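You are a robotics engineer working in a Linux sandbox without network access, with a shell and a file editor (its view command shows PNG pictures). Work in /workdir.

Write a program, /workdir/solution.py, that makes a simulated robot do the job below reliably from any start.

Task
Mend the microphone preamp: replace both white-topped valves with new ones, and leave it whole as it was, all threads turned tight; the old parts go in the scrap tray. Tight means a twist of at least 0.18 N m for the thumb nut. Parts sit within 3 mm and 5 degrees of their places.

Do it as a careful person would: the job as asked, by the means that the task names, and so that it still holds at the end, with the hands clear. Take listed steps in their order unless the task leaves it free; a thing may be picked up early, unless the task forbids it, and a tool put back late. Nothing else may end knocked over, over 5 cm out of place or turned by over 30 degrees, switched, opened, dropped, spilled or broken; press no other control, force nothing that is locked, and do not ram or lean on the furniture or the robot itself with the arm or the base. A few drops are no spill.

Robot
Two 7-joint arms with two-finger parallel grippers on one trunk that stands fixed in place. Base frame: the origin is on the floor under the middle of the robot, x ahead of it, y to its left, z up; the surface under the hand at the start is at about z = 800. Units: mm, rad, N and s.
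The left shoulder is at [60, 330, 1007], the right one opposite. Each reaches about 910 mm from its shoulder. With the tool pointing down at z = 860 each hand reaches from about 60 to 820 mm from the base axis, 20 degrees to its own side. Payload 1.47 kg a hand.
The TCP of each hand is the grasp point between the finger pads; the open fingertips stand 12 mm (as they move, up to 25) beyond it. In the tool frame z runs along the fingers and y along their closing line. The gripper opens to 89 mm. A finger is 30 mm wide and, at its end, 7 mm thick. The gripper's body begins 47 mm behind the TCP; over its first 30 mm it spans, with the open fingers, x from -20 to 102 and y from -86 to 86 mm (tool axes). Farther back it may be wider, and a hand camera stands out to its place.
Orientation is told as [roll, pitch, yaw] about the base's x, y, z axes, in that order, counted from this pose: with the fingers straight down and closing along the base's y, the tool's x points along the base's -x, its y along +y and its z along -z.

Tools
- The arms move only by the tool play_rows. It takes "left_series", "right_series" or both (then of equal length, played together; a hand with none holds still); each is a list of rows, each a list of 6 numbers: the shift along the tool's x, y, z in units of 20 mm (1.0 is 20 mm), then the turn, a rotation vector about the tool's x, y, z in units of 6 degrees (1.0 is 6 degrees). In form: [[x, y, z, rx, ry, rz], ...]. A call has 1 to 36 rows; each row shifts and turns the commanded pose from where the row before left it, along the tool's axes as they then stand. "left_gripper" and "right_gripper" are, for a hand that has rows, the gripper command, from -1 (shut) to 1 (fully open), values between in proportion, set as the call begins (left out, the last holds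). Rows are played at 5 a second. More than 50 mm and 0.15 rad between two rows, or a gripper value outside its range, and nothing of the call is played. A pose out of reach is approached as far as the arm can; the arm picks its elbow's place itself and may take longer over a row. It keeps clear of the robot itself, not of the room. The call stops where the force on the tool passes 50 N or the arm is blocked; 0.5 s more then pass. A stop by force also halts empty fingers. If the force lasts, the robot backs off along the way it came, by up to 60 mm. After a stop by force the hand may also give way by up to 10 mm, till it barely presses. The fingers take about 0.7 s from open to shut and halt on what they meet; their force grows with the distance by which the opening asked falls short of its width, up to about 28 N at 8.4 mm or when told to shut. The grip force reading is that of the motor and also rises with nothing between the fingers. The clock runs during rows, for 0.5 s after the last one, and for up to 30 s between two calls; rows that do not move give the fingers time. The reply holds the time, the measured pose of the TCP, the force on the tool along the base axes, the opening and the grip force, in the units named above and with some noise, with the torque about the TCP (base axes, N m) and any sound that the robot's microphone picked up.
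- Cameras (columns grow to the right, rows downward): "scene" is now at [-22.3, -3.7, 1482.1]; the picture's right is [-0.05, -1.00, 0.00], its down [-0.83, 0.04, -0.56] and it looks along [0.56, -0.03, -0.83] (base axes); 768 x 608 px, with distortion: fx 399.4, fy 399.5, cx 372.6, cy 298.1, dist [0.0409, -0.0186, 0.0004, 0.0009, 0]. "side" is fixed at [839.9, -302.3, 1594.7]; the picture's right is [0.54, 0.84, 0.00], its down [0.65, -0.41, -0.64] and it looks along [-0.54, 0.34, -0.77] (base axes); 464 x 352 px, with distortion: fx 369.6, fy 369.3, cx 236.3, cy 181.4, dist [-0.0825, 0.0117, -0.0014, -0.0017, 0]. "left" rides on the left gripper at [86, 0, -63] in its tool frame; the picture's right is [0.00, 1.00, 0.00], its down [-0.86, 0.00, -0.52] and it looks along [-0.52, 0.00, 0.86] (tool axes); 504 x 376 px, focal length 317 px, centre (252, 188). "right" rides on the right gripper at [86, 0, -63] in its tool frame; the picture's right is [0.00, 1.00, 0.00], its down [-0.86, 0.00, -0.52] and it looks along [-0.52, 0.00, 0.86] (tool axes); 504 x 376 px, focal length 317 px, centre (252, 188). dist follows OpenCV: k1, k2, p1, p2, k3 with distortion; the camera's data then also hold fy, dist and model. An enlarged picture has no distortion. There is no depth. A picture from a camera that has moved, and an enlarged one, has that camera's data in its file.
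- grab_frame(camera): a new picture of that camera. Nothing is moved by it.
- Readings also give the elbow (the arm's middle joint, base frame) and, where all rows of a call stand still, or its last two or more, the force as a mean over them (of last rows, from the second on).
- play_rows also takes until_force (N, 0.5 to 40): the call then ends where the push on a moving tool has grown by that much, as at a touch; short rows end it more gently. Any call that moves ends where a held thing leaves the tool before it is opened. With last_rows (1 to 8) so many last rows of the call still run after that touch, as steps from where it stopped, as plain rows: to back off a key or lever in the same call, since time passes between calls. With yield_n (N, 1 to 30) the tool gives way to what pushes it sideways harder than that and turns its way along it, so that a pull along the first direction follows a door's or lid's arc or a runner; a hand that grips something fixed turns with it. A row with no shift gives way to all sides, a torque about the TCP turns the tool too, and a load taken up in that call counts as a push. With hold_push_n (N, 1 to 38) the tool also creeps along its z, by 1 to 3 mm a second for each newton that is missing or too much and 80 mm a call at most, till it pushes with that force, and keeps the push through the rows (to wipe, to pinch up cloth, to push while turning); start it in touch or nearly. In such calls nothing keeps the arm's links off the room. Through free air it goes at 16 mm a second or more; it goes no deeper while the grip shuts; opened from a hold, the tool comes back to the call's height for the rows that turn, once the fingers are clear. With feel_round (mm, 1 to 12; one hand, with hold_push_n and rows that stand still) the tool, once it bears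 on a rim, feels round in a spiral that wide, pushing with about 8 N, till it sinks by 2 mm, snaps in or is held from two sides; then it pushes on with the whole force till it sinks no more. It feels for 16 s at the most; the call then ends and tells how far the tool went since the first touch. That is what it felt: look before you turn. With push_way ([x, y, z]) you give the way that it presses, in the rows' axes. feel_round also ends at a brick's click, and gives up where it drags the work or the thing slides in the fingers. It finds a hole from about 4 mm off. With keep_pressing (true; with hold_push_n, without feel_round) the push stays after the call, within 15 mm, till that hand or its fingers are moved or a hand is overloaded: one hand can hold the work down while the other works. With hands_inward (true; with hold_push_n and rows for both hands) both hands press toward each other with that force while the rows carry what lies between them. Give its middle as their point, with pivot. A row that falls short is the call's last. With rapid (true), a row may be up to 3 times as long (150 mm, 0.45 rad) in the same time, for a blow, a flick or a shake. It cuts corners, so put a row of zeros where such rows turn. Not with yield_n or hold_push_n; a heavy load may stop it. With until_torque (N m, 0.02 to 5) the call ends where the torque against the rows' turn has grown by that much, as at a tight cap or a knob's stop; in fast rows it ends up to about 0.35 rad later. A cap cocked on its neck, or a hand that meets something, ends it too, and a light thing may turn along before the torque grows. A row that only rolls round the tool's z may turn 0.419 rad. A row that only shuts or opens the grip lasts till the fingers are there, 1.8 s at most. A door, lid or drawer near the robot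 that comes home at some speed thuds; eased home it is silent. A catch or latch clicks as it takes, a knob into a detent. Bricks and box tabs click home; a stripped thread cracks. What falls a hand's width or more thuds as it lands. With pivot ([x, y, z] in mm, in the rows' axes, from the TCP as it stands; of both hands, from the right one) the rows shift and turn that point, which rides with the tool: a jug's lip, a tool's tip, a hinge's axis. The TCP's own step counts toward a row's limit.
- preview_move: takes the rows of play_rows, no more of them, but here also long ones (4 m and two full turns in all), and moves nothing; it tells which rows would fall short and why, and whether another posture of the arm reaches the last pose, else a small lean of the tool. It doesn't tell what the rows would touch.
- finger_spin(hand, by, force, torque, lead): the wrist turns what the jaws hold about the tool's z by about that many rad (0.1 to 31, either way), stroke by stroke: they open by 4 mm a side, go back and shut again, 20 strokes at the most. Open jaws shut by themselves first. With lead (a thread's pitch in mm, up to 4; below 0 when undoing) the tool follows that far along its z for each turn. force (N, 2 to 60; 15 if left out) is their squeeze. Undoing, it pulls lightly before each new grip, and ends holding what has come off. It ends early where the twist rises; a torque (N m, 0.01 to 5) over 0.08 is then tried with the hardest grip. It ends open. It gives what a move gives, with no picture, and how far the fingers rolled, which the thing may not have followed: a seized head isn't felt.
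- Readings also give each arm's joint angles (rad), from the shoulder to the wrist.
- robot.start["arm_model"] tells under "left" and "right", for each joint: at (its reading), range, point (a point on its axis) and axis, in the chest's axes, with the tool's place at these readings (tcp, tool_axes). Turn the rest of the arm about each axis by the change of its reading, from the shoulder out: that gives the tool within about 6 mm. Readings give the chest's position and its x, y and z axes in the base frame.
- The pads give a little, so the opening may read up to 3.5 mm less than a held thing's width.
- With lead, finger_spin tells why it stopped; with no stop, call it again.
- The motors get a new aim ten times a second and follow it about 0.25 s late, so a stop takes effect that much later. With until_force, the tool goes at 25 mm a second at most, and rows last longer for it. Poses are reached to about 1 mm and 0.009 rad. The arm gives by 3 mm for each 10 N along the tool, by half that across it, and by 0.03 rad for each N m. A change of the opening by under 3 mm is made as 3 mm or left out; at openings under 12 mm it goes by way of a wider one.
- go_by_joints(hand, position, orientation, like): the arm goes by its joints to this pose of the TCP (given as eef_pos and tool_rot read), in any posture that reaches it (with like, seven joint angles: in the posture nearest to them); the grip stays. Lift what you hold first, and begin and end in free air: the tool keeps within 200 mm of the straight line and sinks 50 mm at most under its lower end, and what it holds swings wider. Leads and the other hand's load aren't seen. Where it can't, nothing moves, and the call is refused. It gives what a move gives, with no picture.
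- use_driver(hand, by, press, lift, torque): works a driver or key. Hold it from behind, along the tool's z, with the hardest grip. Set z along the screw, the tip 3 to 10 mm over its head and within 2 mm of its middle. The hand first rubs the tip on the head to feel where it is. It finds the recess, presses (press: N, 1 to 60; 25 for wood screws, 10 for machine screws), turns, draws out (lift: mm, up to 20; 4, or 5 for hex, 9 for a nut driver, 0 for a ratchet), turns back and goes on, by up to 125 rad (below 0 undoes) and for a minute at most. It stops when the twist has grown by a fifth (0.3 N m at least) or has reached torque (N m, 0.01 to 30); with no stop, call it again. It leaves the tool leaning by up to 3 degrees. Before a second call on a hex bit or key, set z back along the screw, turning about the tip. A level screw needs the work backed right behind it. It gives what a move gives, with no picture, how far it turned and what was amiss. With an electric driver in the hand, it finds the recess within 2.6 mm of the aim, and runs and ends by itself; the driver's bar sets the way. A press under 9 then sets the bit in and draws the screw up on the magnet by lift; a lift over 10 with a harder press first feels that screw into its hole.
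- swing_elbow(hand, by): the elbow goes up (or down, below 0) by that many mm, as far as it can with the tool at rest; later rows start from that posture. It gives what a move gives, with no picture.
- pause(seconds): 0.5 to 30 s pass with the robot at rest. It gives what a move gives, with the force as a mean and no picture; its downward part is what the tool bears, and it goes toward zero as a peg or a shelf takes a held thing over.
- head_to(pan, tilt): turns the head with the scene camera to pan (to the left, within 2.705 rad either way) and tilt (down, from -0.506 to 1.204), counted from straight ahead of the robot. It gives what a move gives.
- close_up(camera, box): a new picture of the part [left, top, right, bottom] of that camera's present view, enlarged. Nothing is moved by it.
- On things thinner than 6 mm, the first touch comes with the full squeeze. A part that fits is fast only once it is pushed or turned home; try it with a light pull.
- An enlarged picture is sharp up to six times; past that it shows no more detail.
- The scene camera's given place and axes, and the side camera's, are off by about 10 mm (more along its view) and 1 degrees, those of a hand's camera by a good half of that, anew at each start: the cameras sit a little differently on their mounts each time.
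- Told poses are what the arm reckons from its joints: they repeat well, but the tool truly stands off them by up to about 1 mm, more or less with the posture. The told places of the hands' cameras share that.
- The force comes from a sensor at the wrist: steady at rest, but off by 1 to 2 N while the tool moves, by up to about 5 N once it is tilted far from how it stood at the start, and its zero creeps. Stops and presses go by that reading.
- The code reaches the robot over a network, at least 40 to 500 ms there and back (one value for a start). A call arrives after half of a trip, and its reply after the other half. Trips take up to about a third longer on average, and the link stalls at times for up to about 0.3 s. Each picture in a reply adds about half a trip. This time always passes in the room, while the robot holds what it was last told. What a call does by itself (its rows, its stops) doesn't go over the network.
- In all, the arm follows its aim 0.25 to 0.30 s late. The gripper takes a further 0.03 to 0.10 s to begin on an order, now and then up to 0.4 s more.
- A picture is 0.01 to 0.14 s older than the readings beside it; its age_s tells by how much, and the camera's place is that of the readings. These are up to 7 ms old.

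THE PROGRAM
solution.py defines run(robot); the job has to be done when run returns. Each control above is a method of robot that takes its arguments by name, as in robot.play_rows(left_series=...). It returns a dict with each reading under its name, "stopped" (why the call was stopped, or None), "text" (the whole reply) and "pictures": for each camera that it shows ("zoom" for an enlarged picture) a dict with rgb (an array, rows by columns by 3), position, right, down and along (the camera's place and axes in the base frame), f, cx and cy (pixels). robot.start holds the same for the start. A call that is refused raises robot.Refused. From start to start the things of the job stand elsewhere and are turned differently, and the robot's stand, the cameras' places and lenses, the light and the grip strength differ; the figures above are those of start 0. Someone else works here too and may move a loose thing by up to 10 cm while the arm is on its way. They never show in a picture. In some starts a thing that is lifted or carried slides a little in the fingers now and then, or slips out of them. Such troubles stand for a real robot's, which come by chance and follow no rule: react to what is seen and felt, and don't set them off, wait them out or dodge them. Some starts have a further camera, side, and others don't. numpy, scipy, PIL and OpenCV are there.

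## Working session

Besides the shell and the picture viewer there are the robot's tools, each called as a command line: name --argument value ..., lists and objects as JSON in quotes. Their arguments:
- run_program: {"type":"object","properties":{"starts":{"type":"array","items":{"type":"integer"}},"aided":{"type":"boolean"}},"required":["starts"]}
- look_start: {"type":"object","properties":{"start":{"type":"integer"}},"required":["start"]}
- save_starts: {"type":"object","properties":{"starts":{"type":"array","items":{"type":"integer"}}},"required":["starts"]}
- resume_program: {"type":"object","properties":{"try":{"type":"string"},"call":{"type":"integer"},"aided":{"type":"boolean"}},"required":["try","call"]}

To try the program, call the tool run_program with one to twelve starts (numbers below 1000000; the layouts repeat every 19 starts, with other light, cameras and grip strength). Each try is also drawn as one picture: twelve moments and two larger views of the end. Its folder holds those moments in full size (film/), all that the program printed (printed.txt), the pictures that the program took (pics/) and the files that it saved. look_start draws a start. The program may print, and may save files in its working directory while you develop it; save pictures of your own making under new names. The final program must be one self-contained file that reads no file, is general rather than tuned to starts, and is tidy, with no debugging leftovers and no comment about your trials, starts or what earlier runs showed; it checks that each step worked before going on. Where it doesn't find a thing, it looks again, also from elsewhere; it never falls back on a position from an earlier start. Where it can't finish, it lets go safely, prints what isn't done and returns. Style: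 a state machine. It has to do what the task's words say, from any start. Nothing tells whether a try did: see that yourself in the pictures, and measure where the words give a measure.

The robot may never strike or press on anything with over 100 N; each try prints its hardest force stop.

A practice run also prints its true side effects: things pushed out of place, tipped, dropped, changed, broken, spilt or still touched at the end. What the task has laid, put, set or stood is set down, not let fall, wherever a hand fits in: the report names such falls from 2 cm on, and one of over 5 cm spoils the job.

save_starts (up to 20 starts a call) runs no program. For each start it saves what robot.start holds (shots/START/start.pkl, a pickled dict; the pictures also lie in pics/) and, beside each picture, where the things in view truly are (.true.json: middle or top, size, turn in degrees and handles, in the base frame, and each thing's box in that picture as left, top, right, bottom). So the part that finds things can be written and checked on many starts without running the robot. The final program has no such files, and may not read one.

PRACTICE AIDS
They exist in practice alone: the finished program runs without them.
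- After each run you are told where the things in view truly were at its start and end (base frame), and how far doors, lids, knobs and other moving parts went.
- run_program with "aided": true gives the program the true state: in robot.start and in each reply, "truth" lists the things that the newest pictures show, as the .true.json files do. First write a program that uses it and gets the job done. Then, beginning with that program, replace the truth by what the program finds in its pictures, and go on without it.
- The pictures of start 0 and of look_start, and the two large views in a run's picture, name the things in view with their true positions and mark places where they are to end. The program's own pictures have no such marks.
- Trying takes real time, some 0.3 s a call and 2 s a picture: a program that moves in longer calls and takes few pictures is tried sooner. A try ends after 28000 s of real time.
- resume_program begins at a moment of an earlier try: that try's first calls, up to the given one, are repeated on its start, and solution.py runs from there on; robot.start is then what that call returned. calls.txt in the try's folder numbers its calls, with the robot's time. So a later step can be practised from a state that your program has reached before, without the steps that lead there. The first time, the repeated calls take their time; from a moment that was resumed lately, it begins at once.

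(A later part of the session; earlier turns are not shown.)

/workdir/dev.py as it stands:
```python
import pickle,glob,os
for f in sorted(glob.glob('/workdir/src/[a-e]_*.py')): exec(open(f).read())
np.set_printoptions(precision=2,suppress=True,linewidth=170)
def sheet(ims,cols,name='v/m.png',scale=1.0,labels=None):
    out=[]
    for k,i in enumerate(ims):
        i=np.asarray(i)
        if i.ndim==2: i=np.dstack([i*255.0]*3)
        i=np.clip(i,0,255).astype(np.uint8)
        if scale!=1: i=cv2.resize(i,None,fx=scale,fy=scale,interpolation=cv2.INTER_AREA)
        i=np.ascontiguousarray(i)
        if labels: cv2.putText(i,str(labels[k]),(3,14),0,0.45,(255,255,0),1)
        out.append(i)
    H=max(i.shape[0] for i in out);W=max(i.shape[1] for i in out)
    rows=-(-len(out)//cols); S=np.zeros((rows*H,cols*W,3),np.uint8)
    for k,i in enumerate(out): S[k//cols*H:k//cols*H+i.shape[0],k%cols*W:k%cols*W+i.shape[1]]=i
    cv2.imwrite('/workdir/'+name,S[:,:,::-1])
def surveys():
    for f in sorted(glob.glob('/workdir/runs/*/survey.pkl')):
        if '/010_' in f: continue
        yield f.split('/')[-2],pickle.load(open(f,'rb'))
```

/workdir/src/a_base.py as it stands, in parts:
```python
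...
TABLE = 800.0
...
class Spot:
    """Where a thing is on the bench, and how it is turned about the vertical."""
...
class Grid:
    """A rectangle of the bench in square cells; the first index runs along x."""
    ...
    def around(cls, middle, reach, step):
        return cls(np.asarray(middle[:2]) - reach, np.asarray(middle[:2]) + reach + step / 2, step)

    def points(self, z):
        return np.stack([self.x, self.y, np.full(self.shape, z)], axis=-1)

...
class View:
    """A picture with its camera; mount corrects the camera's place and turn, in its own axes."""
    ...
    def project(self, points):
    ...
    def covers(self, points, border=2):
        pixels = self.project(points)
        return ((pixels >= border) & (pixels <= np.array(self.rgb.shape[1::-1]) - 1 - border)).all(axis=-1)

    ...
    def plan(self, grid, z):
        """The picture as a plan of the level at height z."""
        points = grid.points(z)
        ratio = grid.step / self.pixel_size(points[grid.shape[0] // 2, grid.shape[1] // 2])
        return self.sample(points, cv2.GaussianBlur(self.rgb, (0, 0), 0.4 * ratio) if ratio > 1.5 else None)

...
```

run_program --starts '[28,30,33,35,36,37]' --aided true

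```text
start 28: the program ran to its end; ended at 78 s after 48 calls; force stops 0; side effects: none; picture: runs/014_start28/film.png
truly, at the start (base frame, mm): microphone preamp middle [515.0, -69.0, 869.0], turned 180.0 degrees; valve guard middle [515.0, -44.0, 889.0], turned 180.0 degrees; silver-topped valve middle [682.0, 31.0, 810.0], turned -105.0 degrees; silver-topped valve middle [744.0, 12.0, 811.0], turned -130.0 degrees; thumb nut middle [515.0, -44.0, 934.0], turned 180.0 degrees; scrap tray top [455.0, 70.0, 803.0], turned 180.0 degrees; scrap tray middle [455.0, 70.0, 815.0], turned 180.0 degrees; soldering iron middle [452.0, -302.0, 841.0], turned -90.0 degrees; soldering iron cord middle [397.0, -270.0, 809.0]; soldering iron rest middle [450.0, -300.0, 825.0], turned -90.0 degrees
truly, at the end (base frame, mm): microphone preamp middle [515.0, -69.0, 869.0], turned 180.0 degrees; valve guard middle [515.0, -44.0, 889.0], turned 180.0 degrees; silver-topped valve middle [682.0, 31.0, 810.0], turned -105.0 degrees; silver-topped valve middle [744.0, 12.0, 811.0], turned -130.0 degrees; thumb nut middle [515.0, -44.0, 934.0], turned 180.0 degrees; scrap tray top [455.0, 70.0, 803.0], turned 180.0 degrees; scrap tray middle [455.0, 70.0, 815.0], turned 180.0 degrees; circuit board middle [610.0, -220.0, 850.0], turned 180.0 degrees; soldering iron middle [452.0, -302.0, 841.0], turned -90.0 degrees; circuit board holder middle [610.0, -220.0, 823.0], turned 180.0 degrees; valve holder middle [633.0, 73.0, 808.0], turned -170.0 degrees; soldering iron cord middle [397.0, -270.0, 809.0]; soldering iron rest middle [450.0, -300.0, 825.0], turned -90.0 degrees; solder wire reel middle [640.0, -318.0, 831.0], turned -90.0 degrees;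 solder reel stand middle [665.0, -318.0, 833.0], turned -90.0 degrees; lead tester test button middle [810.0, -190.0, 856.0], slid to -0.0 (shut 0.0, open 3.0)
truly, parts that move: tip temperature knob turns from 0 (shut) to 270 (open) degrees: 0 at the start, 0 to 0 on the way, 0 at the end; soldering station power switch turns from 0 (shut) to 48 (open) degrees: -0 at the start, -0 to -0 on the way, -0 at the end; lead tester test button slides from 0 (shut) to 3 (open) mm: -0 at the start, -0 to -0 on the way, -0 at the end
mount [-5.54 -6.27 -0.62] [-0.27 -0.42  0.13] nut [514.76 -43.23] res 0.6
mount [ -5.33   3.9  -10.34] [ 0.69  0.45 -0.18] nut [514.8 -44.2] res 1.4
[  69.9 -403.  1294.9]

start 30: the program ran to its end; ended at 76 s after 48 calls; force stops 0; side effects: none; picture: runs/014_start30/film.png
truly, at the start (base frame, mm): microphone preamp middle [532.0, -10.0, 869.0], turned 180.0 degrees; valve guard middle [532.0, 14.0, 889.0], turned 180.0 degrees; silver-topped valve middle [701.0, 174.0, 811.0], turned 117.0 degrees; silver-topped valve middle [703.0, 95.0, 811.0], turned -99.0 degrees; thumb nut middle [532.0, 14.0, 934.0], turned 180.0 degrees; scrap tray top [451.0, 131.0, 803.0], turned -14.0 degrees; soldering iron middle [452.0, -252.0, 841.0], turned -90.0 degrees; soldering iron cord middle [397.0, -220.0, 809.0]; soldering iron rest middle [450.0, -250.0, 825.0], turned -90.0 degrees; circuit board middle [610.0, -170.0, 850.0], turned -180.0 degrees; circuit board holder middle [610.0, -170.0, 823.0], turned -180.0 degrees; scrap tray middle [451.0, 131.0, 815.0], turned -14.0 degrees; tip temperature knob middle [452.0, -401.0, 846.0], turned to 0.0 degrees (shut 0.0, open 270.0); soldering station power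 switch middle [520.0, -399.0, 841.0], turned to -0.0 degrees (shut 0.0, open 48.0); valve holder middle [600.0, 120.0, 808.0], turned -180.0 degrees; solder wire reel middle [640.0, -268.0, 831.0], turned -90.0 degrees
truly, at the end (base frame, mm): microphone preamp middle [532.0, -10.0, 869.0], turned 180.0 degrees; valve guard middle [532.0, 14.0, 889.0], turned 180.0 degrees; silver-topped valve middle [701.0, 174.0, 811.0], turned 117.0 degrees; silver-topped valve middle [703.0, 95.0, 811.0], turned -99.0 degrees; thumb nut middle [532.0, 14.0, 934.0], turned 180.0 degrees; scrap tray top [451.0, 131.0, 803.0], turned -14.0 degrees; scrap tray middle [451.0, 131.0, 815.0], turned -14.0 degrees; circuit board middle [610.0, -170.0, 850.0], turned -180.0 degrees; valve holder middle [600.0, 120.0, 808.0], turned -180.0 degrees; soldering iron middle [452.0, -252.0, 841.0], turned -90.0 degrees; circuit board holder middle [610.0, -170.0, 823.0], turned -180.0 degrees; soldering iron cord middle [397.0, -220.0, 809.0]; soldering iron rest middle [450.0, -250.0, 825.0], turned -90.0 degrees; solder wire reel middle [640.0, -268.0, 831.0], turned -90.0 degrees; lead tester test button middle [810.0, -140.0, 856.0], slid to -0.0 (shut 0.0, open 3.0); solder reel stand middle [665.0, -268.0, 833.0], turned -90.0 degrees
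truly, parts that move: tip temperature knob turns from 0 (shut) to 270 (open) degrees: 0 at the start, 0 to 0 on the way, 0 at the end; soldering station power switch turns from 0 (shut) to 48 (open) degrees: -0 at the start, -0 to -0 on the way, -0 at the end; lead tester test button slides from 0 (shut) to 3 (open) mm: -0 at the start, -0 to -0 on the way, -0 at the end
mount [-2.7   3.19  7.24] [ 0.04 -0.24 -0.36] nut [533.29  15.18] res 0.4
mount [-2.82  2.6  -9.06] [0.42 0.08 0.36] nut [532.44  14.7 ] res 0.8
[  89. -346. 1303.]

start 33: the program ran to its end; ended at 87 s after 48 calls; force stops 0; side effects: none; picture: runs/014_start33/film.png
truly, at the start (base frame, mm): microphone preamp middle [453.0, -2.0, 869.0], turned 180.0 degrees; valve guard middle [453.0, 22.0, 889.0], turned 180.0 degrees; silver-topped valve middle [620.0, 105.0, 811.0], turned 83.0 degrees; silver-topped valve middle [484.0, 99.0, 811.0], turned 131.0 degrees; thumb nut middle [453.0, 22.0, 934.0], turned 180.0 degrees; scrap tray top [394.0, 137.0, 803.0], turned 180.0 degrees; soldering iron middle [402.0, -252.0, 841.0], turned -90.0 degrees; scrap tray middle [394.0, 137.0, 815.0], turned 180.0 degrees; soldering iron cord middle [347.0, -220.0, 809.0]; soldering iron rest middle [400.0, -250.0, 825.0], turned -90.0 degrees; circuit board middle [560.0, -170.0, 850.0], turned 180.0 degrees; circuit board holder middle [560.0, -170.0, 823.0], turned 180.0 degrees; valve holder middle [539.0, 136.0, 808.0], turned 180.0 degrees; tip temperature knob middle [402.0, -401.0, 846.0], turned to 0.0 degrees (shut 0.0, open 270.0); soldering station power switch middle [470.0, -399.0, 841.0], turned to -0.0 degrees (shut 0.0, open 48.0); solder wire reel middle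 [590.0, -268.0, 831.0], turned -90.0 degrees
truly, at the end (base frame, mm): microphone preamp middle [453.0, -2.0, 869.0], turned 180.0 degrees; valve guard middle [453.0, 22.0, 889.0], turned 180.0 degrees; silver-topped valve middle [620.0, 105.0, 811.0], turned 83.0 degrees; silver-topped valve middle [484.0, 99.0, 811.0], turned 131.0 degrees; thumb nut middle [453.0, 22.0, 934.0], turned 180.0 degrees; scrap tray top [394.0, 137.0, 803.0], turned 180.0 degrees; scrap tray middle [394.0, 137.0, 815.0], turned 180.0 degrees; circuit board middle [560.0, -170.0, 850.0], turned 180.0 degrees; valve holder middle [539.0, 136.0, 808.0], turned 180.0 degrees; soldering iron middle [402.0, -252.0, 841.0], turned -90.0 degrees; circuit board holder middle [560.0, -170.0, 823.0], turned 180.0 degrees; soldering iron cord middle [347.0, -220.0, 809.0]; soldering iron rest middle [400.0, -250.0, 825.0], turned -90.0 degrees; solder wire reel middle [590.0, -268.0, 831.0], turned -90.0 degrees; solder reel stand middle [615.0, -268.0, 833.0], turned -90.0 degrees; lead tester test button middle [760.0, -140.0, 856.0], slid to -0.0 (shut 0.0, open 3.0)
truly, parts that move: tip temperature knob turns from 0 (shut) to 270 (open) degrees: 0 at the start, 0 to 0 on the way, 0 at the end; soldering station power switch turns from 0 (shut) to 48 (open) degrees: -0 at the start, -0 to -0 on the way, -0 at the end; lead tester test button slides from 0 (shut) to 3 (open) mm: -0 at the start, -0 to -0 on the way, -0 at the end
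mount [ 2.07 -2.29 10.77] [ 0.32 -0.36 -0.75] nut [452.34  22.41] res 0.7
mount [-0.65  1.93 -7.04] [-0.38 -0.23  0.48] nut [453.55  22.12] res 1.1
[  71.  -403.1 1295. ]

start 35: the program ran to its end; ended at 76 s after 48 calls; force stops 0; side effects: none; picture: runs/014_start35/film.png
truly, at the start (base frame, mm): microphone preamp middle [565.0, -119.0, 869.0], turned 180.0 degrees; valve guard middle [565.0, -94.0, 889.0], turned 180.0 degrees; silver-topped valve middle [727.0, 88.0, 811.0], turned -22.0 degrees; silver-topped valve middle [592.0, -94.0, 884.0], turned 180.0 degrees; silver-topped valve middle [633.0, 49.0, 810.0], turned 57.0 degrees; thumb nut middle [565.0, -94.0, 934.0], turned 180.0 degrees; white-topped valve middle [634.0, -94.0, 884.0], turned 180.0 degrees; white-topped valve middle [538.0, -94.0, 884.0], turned 180.0 degrees; scrap tray top [505.0, 20.0, 803.0], turned 180.0 degrees; scrap tray middle [505.0, 20.0, 815.0], turned 180.0 degrees; soldering iron middle [502.0, -352.0, 841.0], turned -90.0 degrees; soldering iron cord middle [447.0, -320.0, 809.0]
truly, at the end (base frame, mm): microphone preamp middle [565.0, -119.0, 869.0], turned 180.0 degrees; valve guard middle [565.0, -94.0, 889.0], turned 180.0 degrees; silver-topped valve middle [727.0, 88.0, 811.0], turned -22.0 degrees; silver-topped valve middle [592.0, -94.0, 884.0], turned 180.0 degrees; silver-topped valve middle [633.0, 49.0, 810.0], turned 57.0 degrees; thumb nut middle [565.0, -94.0, 934.0], turned 180.0 degrees; white-topped valve middle [634.0, -94.0, 884.0], turned 180.0 degrees; white-topped valve middle [538.0, -94.0, 884.0], turned 180.0 degrees; scrap tray top [505.0, 20.0, 803.0], turned 180.0 degrees; scrap tray middle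 [505.0, 20.0, 815.0], turned 180.0 degrees; circuit board middle [660.0, -270.0, 850.0], turned 180.0 degrees; soldering iron middle [502.0, -352.0, 841.0], turned -90.0 degrees; valve holder middle [671.0, -2.0, 808.0], turned 170.0 degrees; circuit board holder middle [660.0, -270.0, 823.0], turned 180.0 degrees; soldering iron cord middle [447.0, -320.0, 809.0]; soldering iron rest middle [500.0, -350.0, 825.0], turned -90.0 degrees
truly, parts that move: tip temperature knob turns from 0 (shut) to 270 (open) degrees: 0 at the start, 0 to 0 on the way, 0 at the end; lead tester test button slides from 0 (shut) to 3 (open) mm: -0 at the start, -0 to -0 on the way, -0 at the end
mount [-2.49 -3.61  2.16] [ 0.24 -0.26  0.18] nut [563.66 -94.47] res 0.7
mount [-2.39  5.84 -2.9 ] [-0.12 -0.01  0.02] nut [563.91 -93.83] res 2.0
[  71.  -381.  1300.3]

start 36: the program ran to its end; ended at 83 s after 48 calls; force stops 0; side effects: none; picture: runs/014_start36/film.png
truly, at the start (base frame, mm): microphone preamp middle [400.0, -12.0, 869.0], turned 178.0 degrees; valve guard middle [401.0, 12.0, 889.0], turned 178.0 degrees; silver-topped valve middle [615.0, 143.0, 811.0], turned 127.0 degrees; silver-topped valve middle [428.0, 11.0, 884.0], turned 178.0 degrees; silver-topped valve middle [561.0, 24.0, 811.0], turned 72.0 degrees; silver-topped valve middle [332.0, 14.0, 884.0], turned 178.0 degrees; thumb nut middle [401.0, 12.0, 934.0], turned 178.0 degrees; white-topped valve middle [470.0, 10.0, 884.0], turned 178.0 degrees; white-topped valve middle [374.0, 13.0, 884.0], turned 178.0 degrees; scrap tray top [355.0, 120.0, 803.0], turned 180.0 degrees; scrap tray middle [355.0, 120.0, 815.0], turned 180.0 degrees; soldering iron middle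 [352.0, -252.0, 841.0], turned -90.0 degrees; circuit board middle [510.0, -170.0, 850.0], turned 180.0 degrees; soldering iron rest middle [350.0, -250.0, 825.0], turned -90.0 degrees; soldering iron cord middle [297.0, -220.0, 809.0]; circuit board holder middle [510.0, -170.0, 823.0], turned 180.0 degrees
truly, at the end (base frame, mm): microphone preamp middle [400.0, -12.0, 869.0], turned 178.0 degrees; valve guard middle [401.0, 12.0, 889.0], turned 178.0 degrees; silver-topped valve middle [615.0, 143.0, 811.0], turned 127.0 degrees; silver-topped valve middle [561.0, 24.0, 811.0], turned 72.0 degrees; thumb nut middle [401.0, 12.0, 934.0], turned 178.0 degrees; scrap tray top [355.0, 120.0, 803.0], turned 180.0 degrees; scrap tray middle [355.0, 120.0, 815.0], turned 180.0 degrees; soldering iron middle [352.0, -252.0, 841.0], turned -90.0 degrees; circuit board middle [510.0, -170.0, 850.0], turned 180.0 degrees; circuit board holder middle [510.0, -170.0, 823.0], turned 180.0 degrees; soldering iron cord middle [297.0, -220.0, 809.0]; valve holder middle [548.0, 125.0, 808.0], turned 176.0 degrees; soldering iron rest middle [350.0, -250.0, 825.0], turned -90.0 degrees; solder wire reel middle [540.0, -268.0, 831.0], turned -90.0 degrees; solder reel stand middle [565.0, -268.0, 833.0], turned -90.0 degrees; lead tester test button middle [710.0, -140.0, 856.0], slid to -0.0 (shut 0.0, open 3.0)
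truly, parts that move: tip temperature knob turns from 0 (shut) to 270 (open) degrees: 0 at the start, 0 to 0 on the way, 0 at the end; soldering station power switch turns from 0 (shut) to 48 (open) degrees: -0 at the start, -0 to -0 on the way, -0 at the end; lead tester test button slides from 0 (shut) to 3 (open) mm: -0 at the start, -0 to -0 on the way, -0 at the end
mount [-3.09  1.9  -5.05] [ 0.09 -0.79 -0.03] nut [400.02  12.7 ] res 1.9
mount [-2.16  6.43  1.44] [0.23 0.24 0.74] nut [399.75  12.01] res 1.5
[-128.8 -182.9 1184. ]

start 37: the program ran to its end; ended at 82 s after 48 calls; force stops 0; side effects: none; picture: runs/014_start37/film.png
truly, at the start (base frame, mm): microphone preamp middle [526.0, -126.0, 869.0], turned -176.0 degrees; valve guard middle [525.0, -102.0, 889.0], turned -176.0 degrees; silver-topped valve middle [553.0, 58.0, 811.0], turned 2.0 degrees; silver-topped valve middle [551.0, -100.0, 884.0], turned -176.0 degrees; silver-topped valve middle [654.0, -4.0, 810.0], turned -25.0 degrees; silver-topped valve middle [456.0, -107.0, 884.0], turned -176.0 degrees; thumb nut middle [525.0, -102.0, 934.0], turned -176.0 degrees; white-topped valve middle [593.0, -96.0, 884.0], turned -176.0 degrees; white-topped valve middle [498.0, -104.0, 884.0], turned -176.0 degrees; scrap tray top [405.0, 20.0, 803.0], turned 180.0 degrees; soldering iron middle [402.0, -352.0, 841.0], turned -90.0 degrees; soldering iron cord middle [347.0, -320.0, 809.0]; circuit board middle [560.0, -270.0, 850.0], turned 180.0 degrees; soldering iron rest middle [400.0, -350.0, 825.0], turned -90.0 degrees; scrap tray middle [405.0, 20.0, 815.0], turned 180.0 degrees; circuit board holder middle [560.0, -270.0, 823.0], turned 180.0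 degrees
truly, at the end (base frame, mm): microphone preamp middle [526.0, -126.0, 869.0], turned -176.0 degrees; valve guard middle [525.0, -102.0, 889.0], turned -176.0 degrees; silver-topped valve middle [553.0, 58.0, 811.0], turned 2.0 degrees; silver-topped valve middle [551.0, -100.0, 884.0], turned -176.0 degrees; silver-topped valve middle [654.0, -4.0, 810.0], turned -25.0 degrees; thumb nut middle [525.0, -102.0, 934.0], turned -176.0 degrees; white-topped valve middle [593.0, -96.0, 884.0], turned -176.0 degrees; white-topped valve middle [498.0, -104.0, 884.0], turned -176.0 degrees; scrap tray top [405.0, 20.0, 803.0], turned 180.0 degrees; circuit board middle [560.0, -270.0, 850.0], turned 180.0 degrees; valve holder middle [584.0, -1.0, 808.0], turned 178.0 degrees; circuit board holder middle [560.0, -270.0, 823.0], turned 180.0 degrees; scrap tray middle [405.0, 20.0, 815.0], turned 180.0 degrees; soldering iron middle [402.0, -352.0, 841.0], turned -90.0 degrees; soldering iron rest middle [400.0, -350.0, 825.0], turned -90.0 degrees; soldering iron cord middle [347.0, -320.0, 809.0]
truly, parts that move: tip temperature knob turns from 0 (shut) to 270 (open) degrees: 0 at the start, 0 to 0 on the way, 0 at the end; soldering station power switch turns from 0 (shut) to 48 (open) degrees: -0 at the start, -0 to -0 on the way, -0 at the end; lead tester test button slides from 0 (shut) to 3 (open) mm: -0 at the start, -0 to -0 on the way, -0 at the end
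mount [ 0.07  0.32 -0.15] [-0.51 -0.14 -0.34] nut [ 524.9  -101.93] res 7.6
mount [ 2.61  5.37 -2.78] [-0.    0.2   0.16] nut [ 524.95 -102.12] res 1.1
[  45.  -415.9 1291.9]
```

```bash
cd /workdir; cat > t.py <<'E'
from dev import *
ims=[];lab=[]
for n,d in surveys():
    m,xy=d['cal']['left']; nut=Spot(*xy)
    if n[-2:] not in ('21','28','35','37'): continue
    g=Grid((nut.x-300,nut.y-200),(nut.x+450,nut.y+260),2.0)
    for k,p in d['views']:
        if k.startswith('s'):
            v=View(p,m); ims.append((v.plan(g,TABLE)*v.covers(g.points(TABLE))[...,None])[::-1,::-1]); lab.append(n[-2:]+k)
sheet(ims,8,labels=lab)
E
python3 t.py
```

```text
(no output)
```

View /workdir/v/m.png

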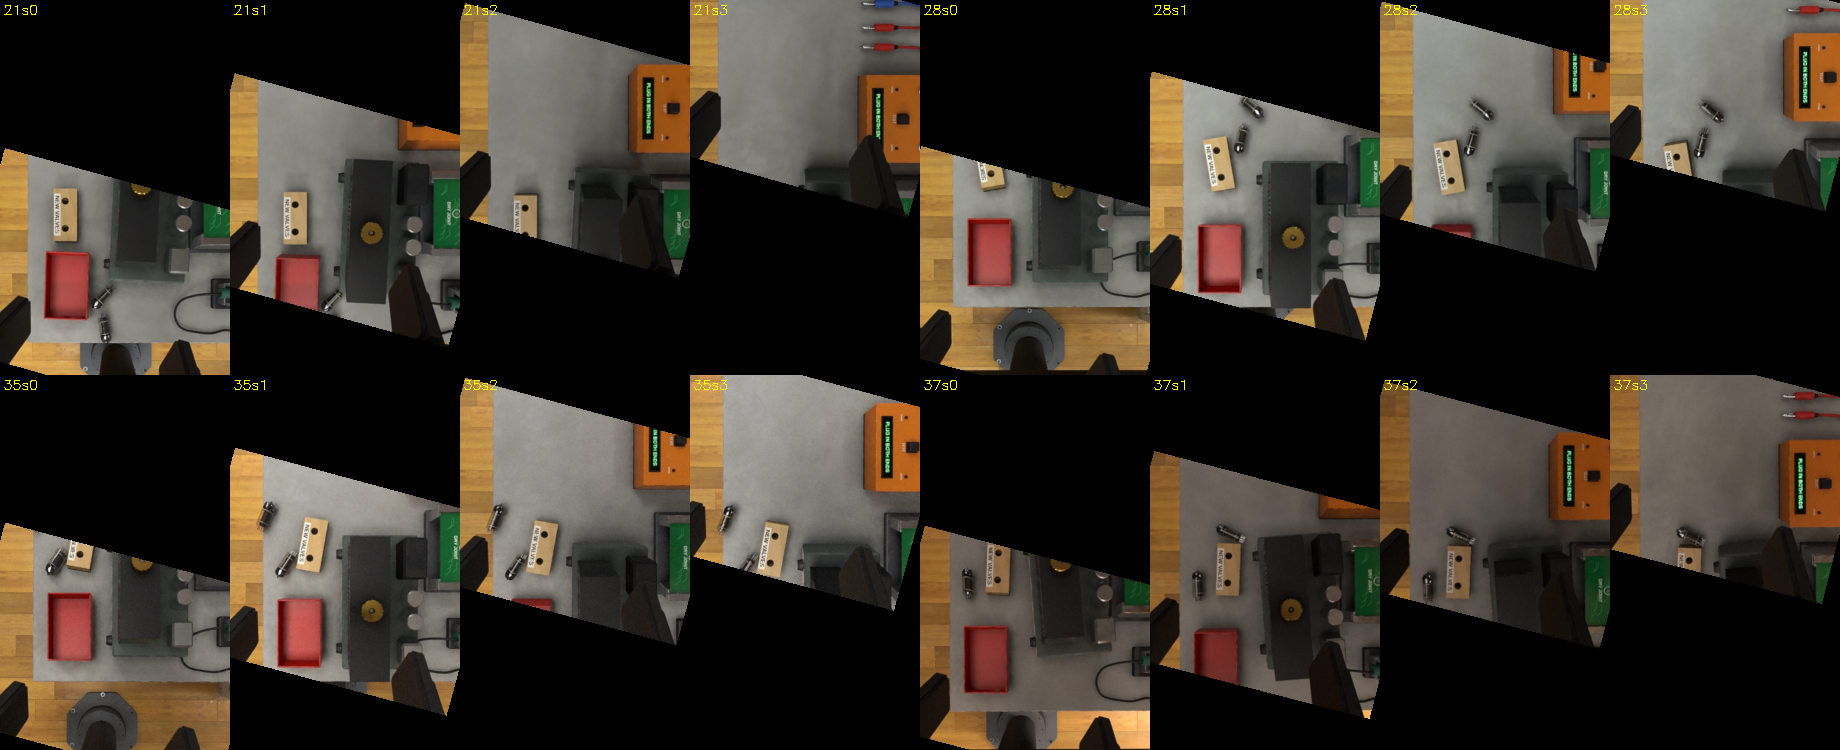

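```bash
cd /workdir; cat > t.py <<'E'
from dev import *
ims=[];lab=[]
for n,d in surveys():
    m,xy=d['cal']['left']
    vs=[t for t in d['truth'].values() if 'topped valve' in t['name'] and t.get('tilt',0)>45]
    for k,p in d['views']:
        if k[0] in 'vw':
            v=View(p,m); t=min(vs,key=lambda t:np.linalg.norm(v.project(t['centre'])-[252,188]))
            ims.append(v.plan(Grid.around(t['centre'],42,0.4),811)[::-1,::-1]); lab.append(n[-2:]+k+' %d'%t['yaw'])
sheet(ims,10,labels=lab)
E
python3 t.py
```

```text
(no output)
```

View /workdir/v/m.png

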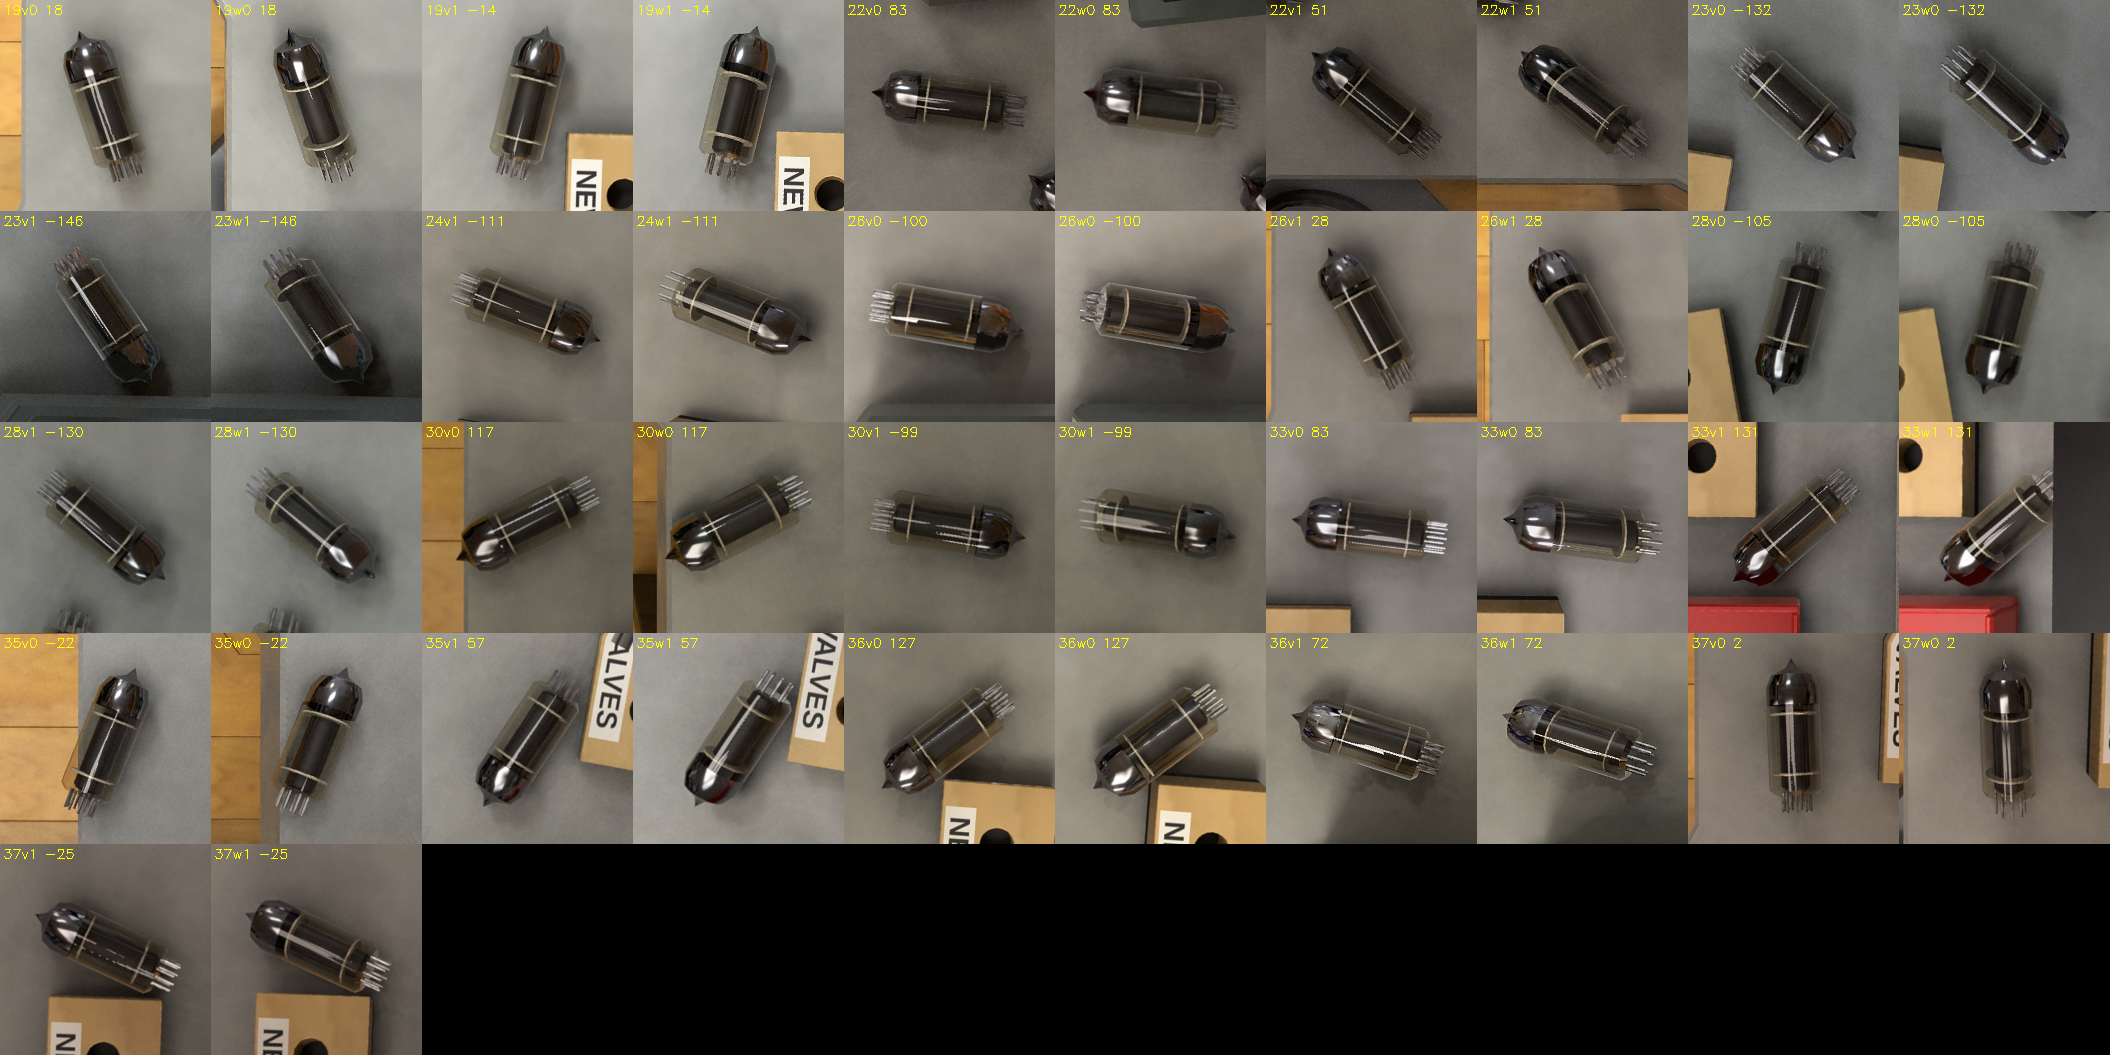

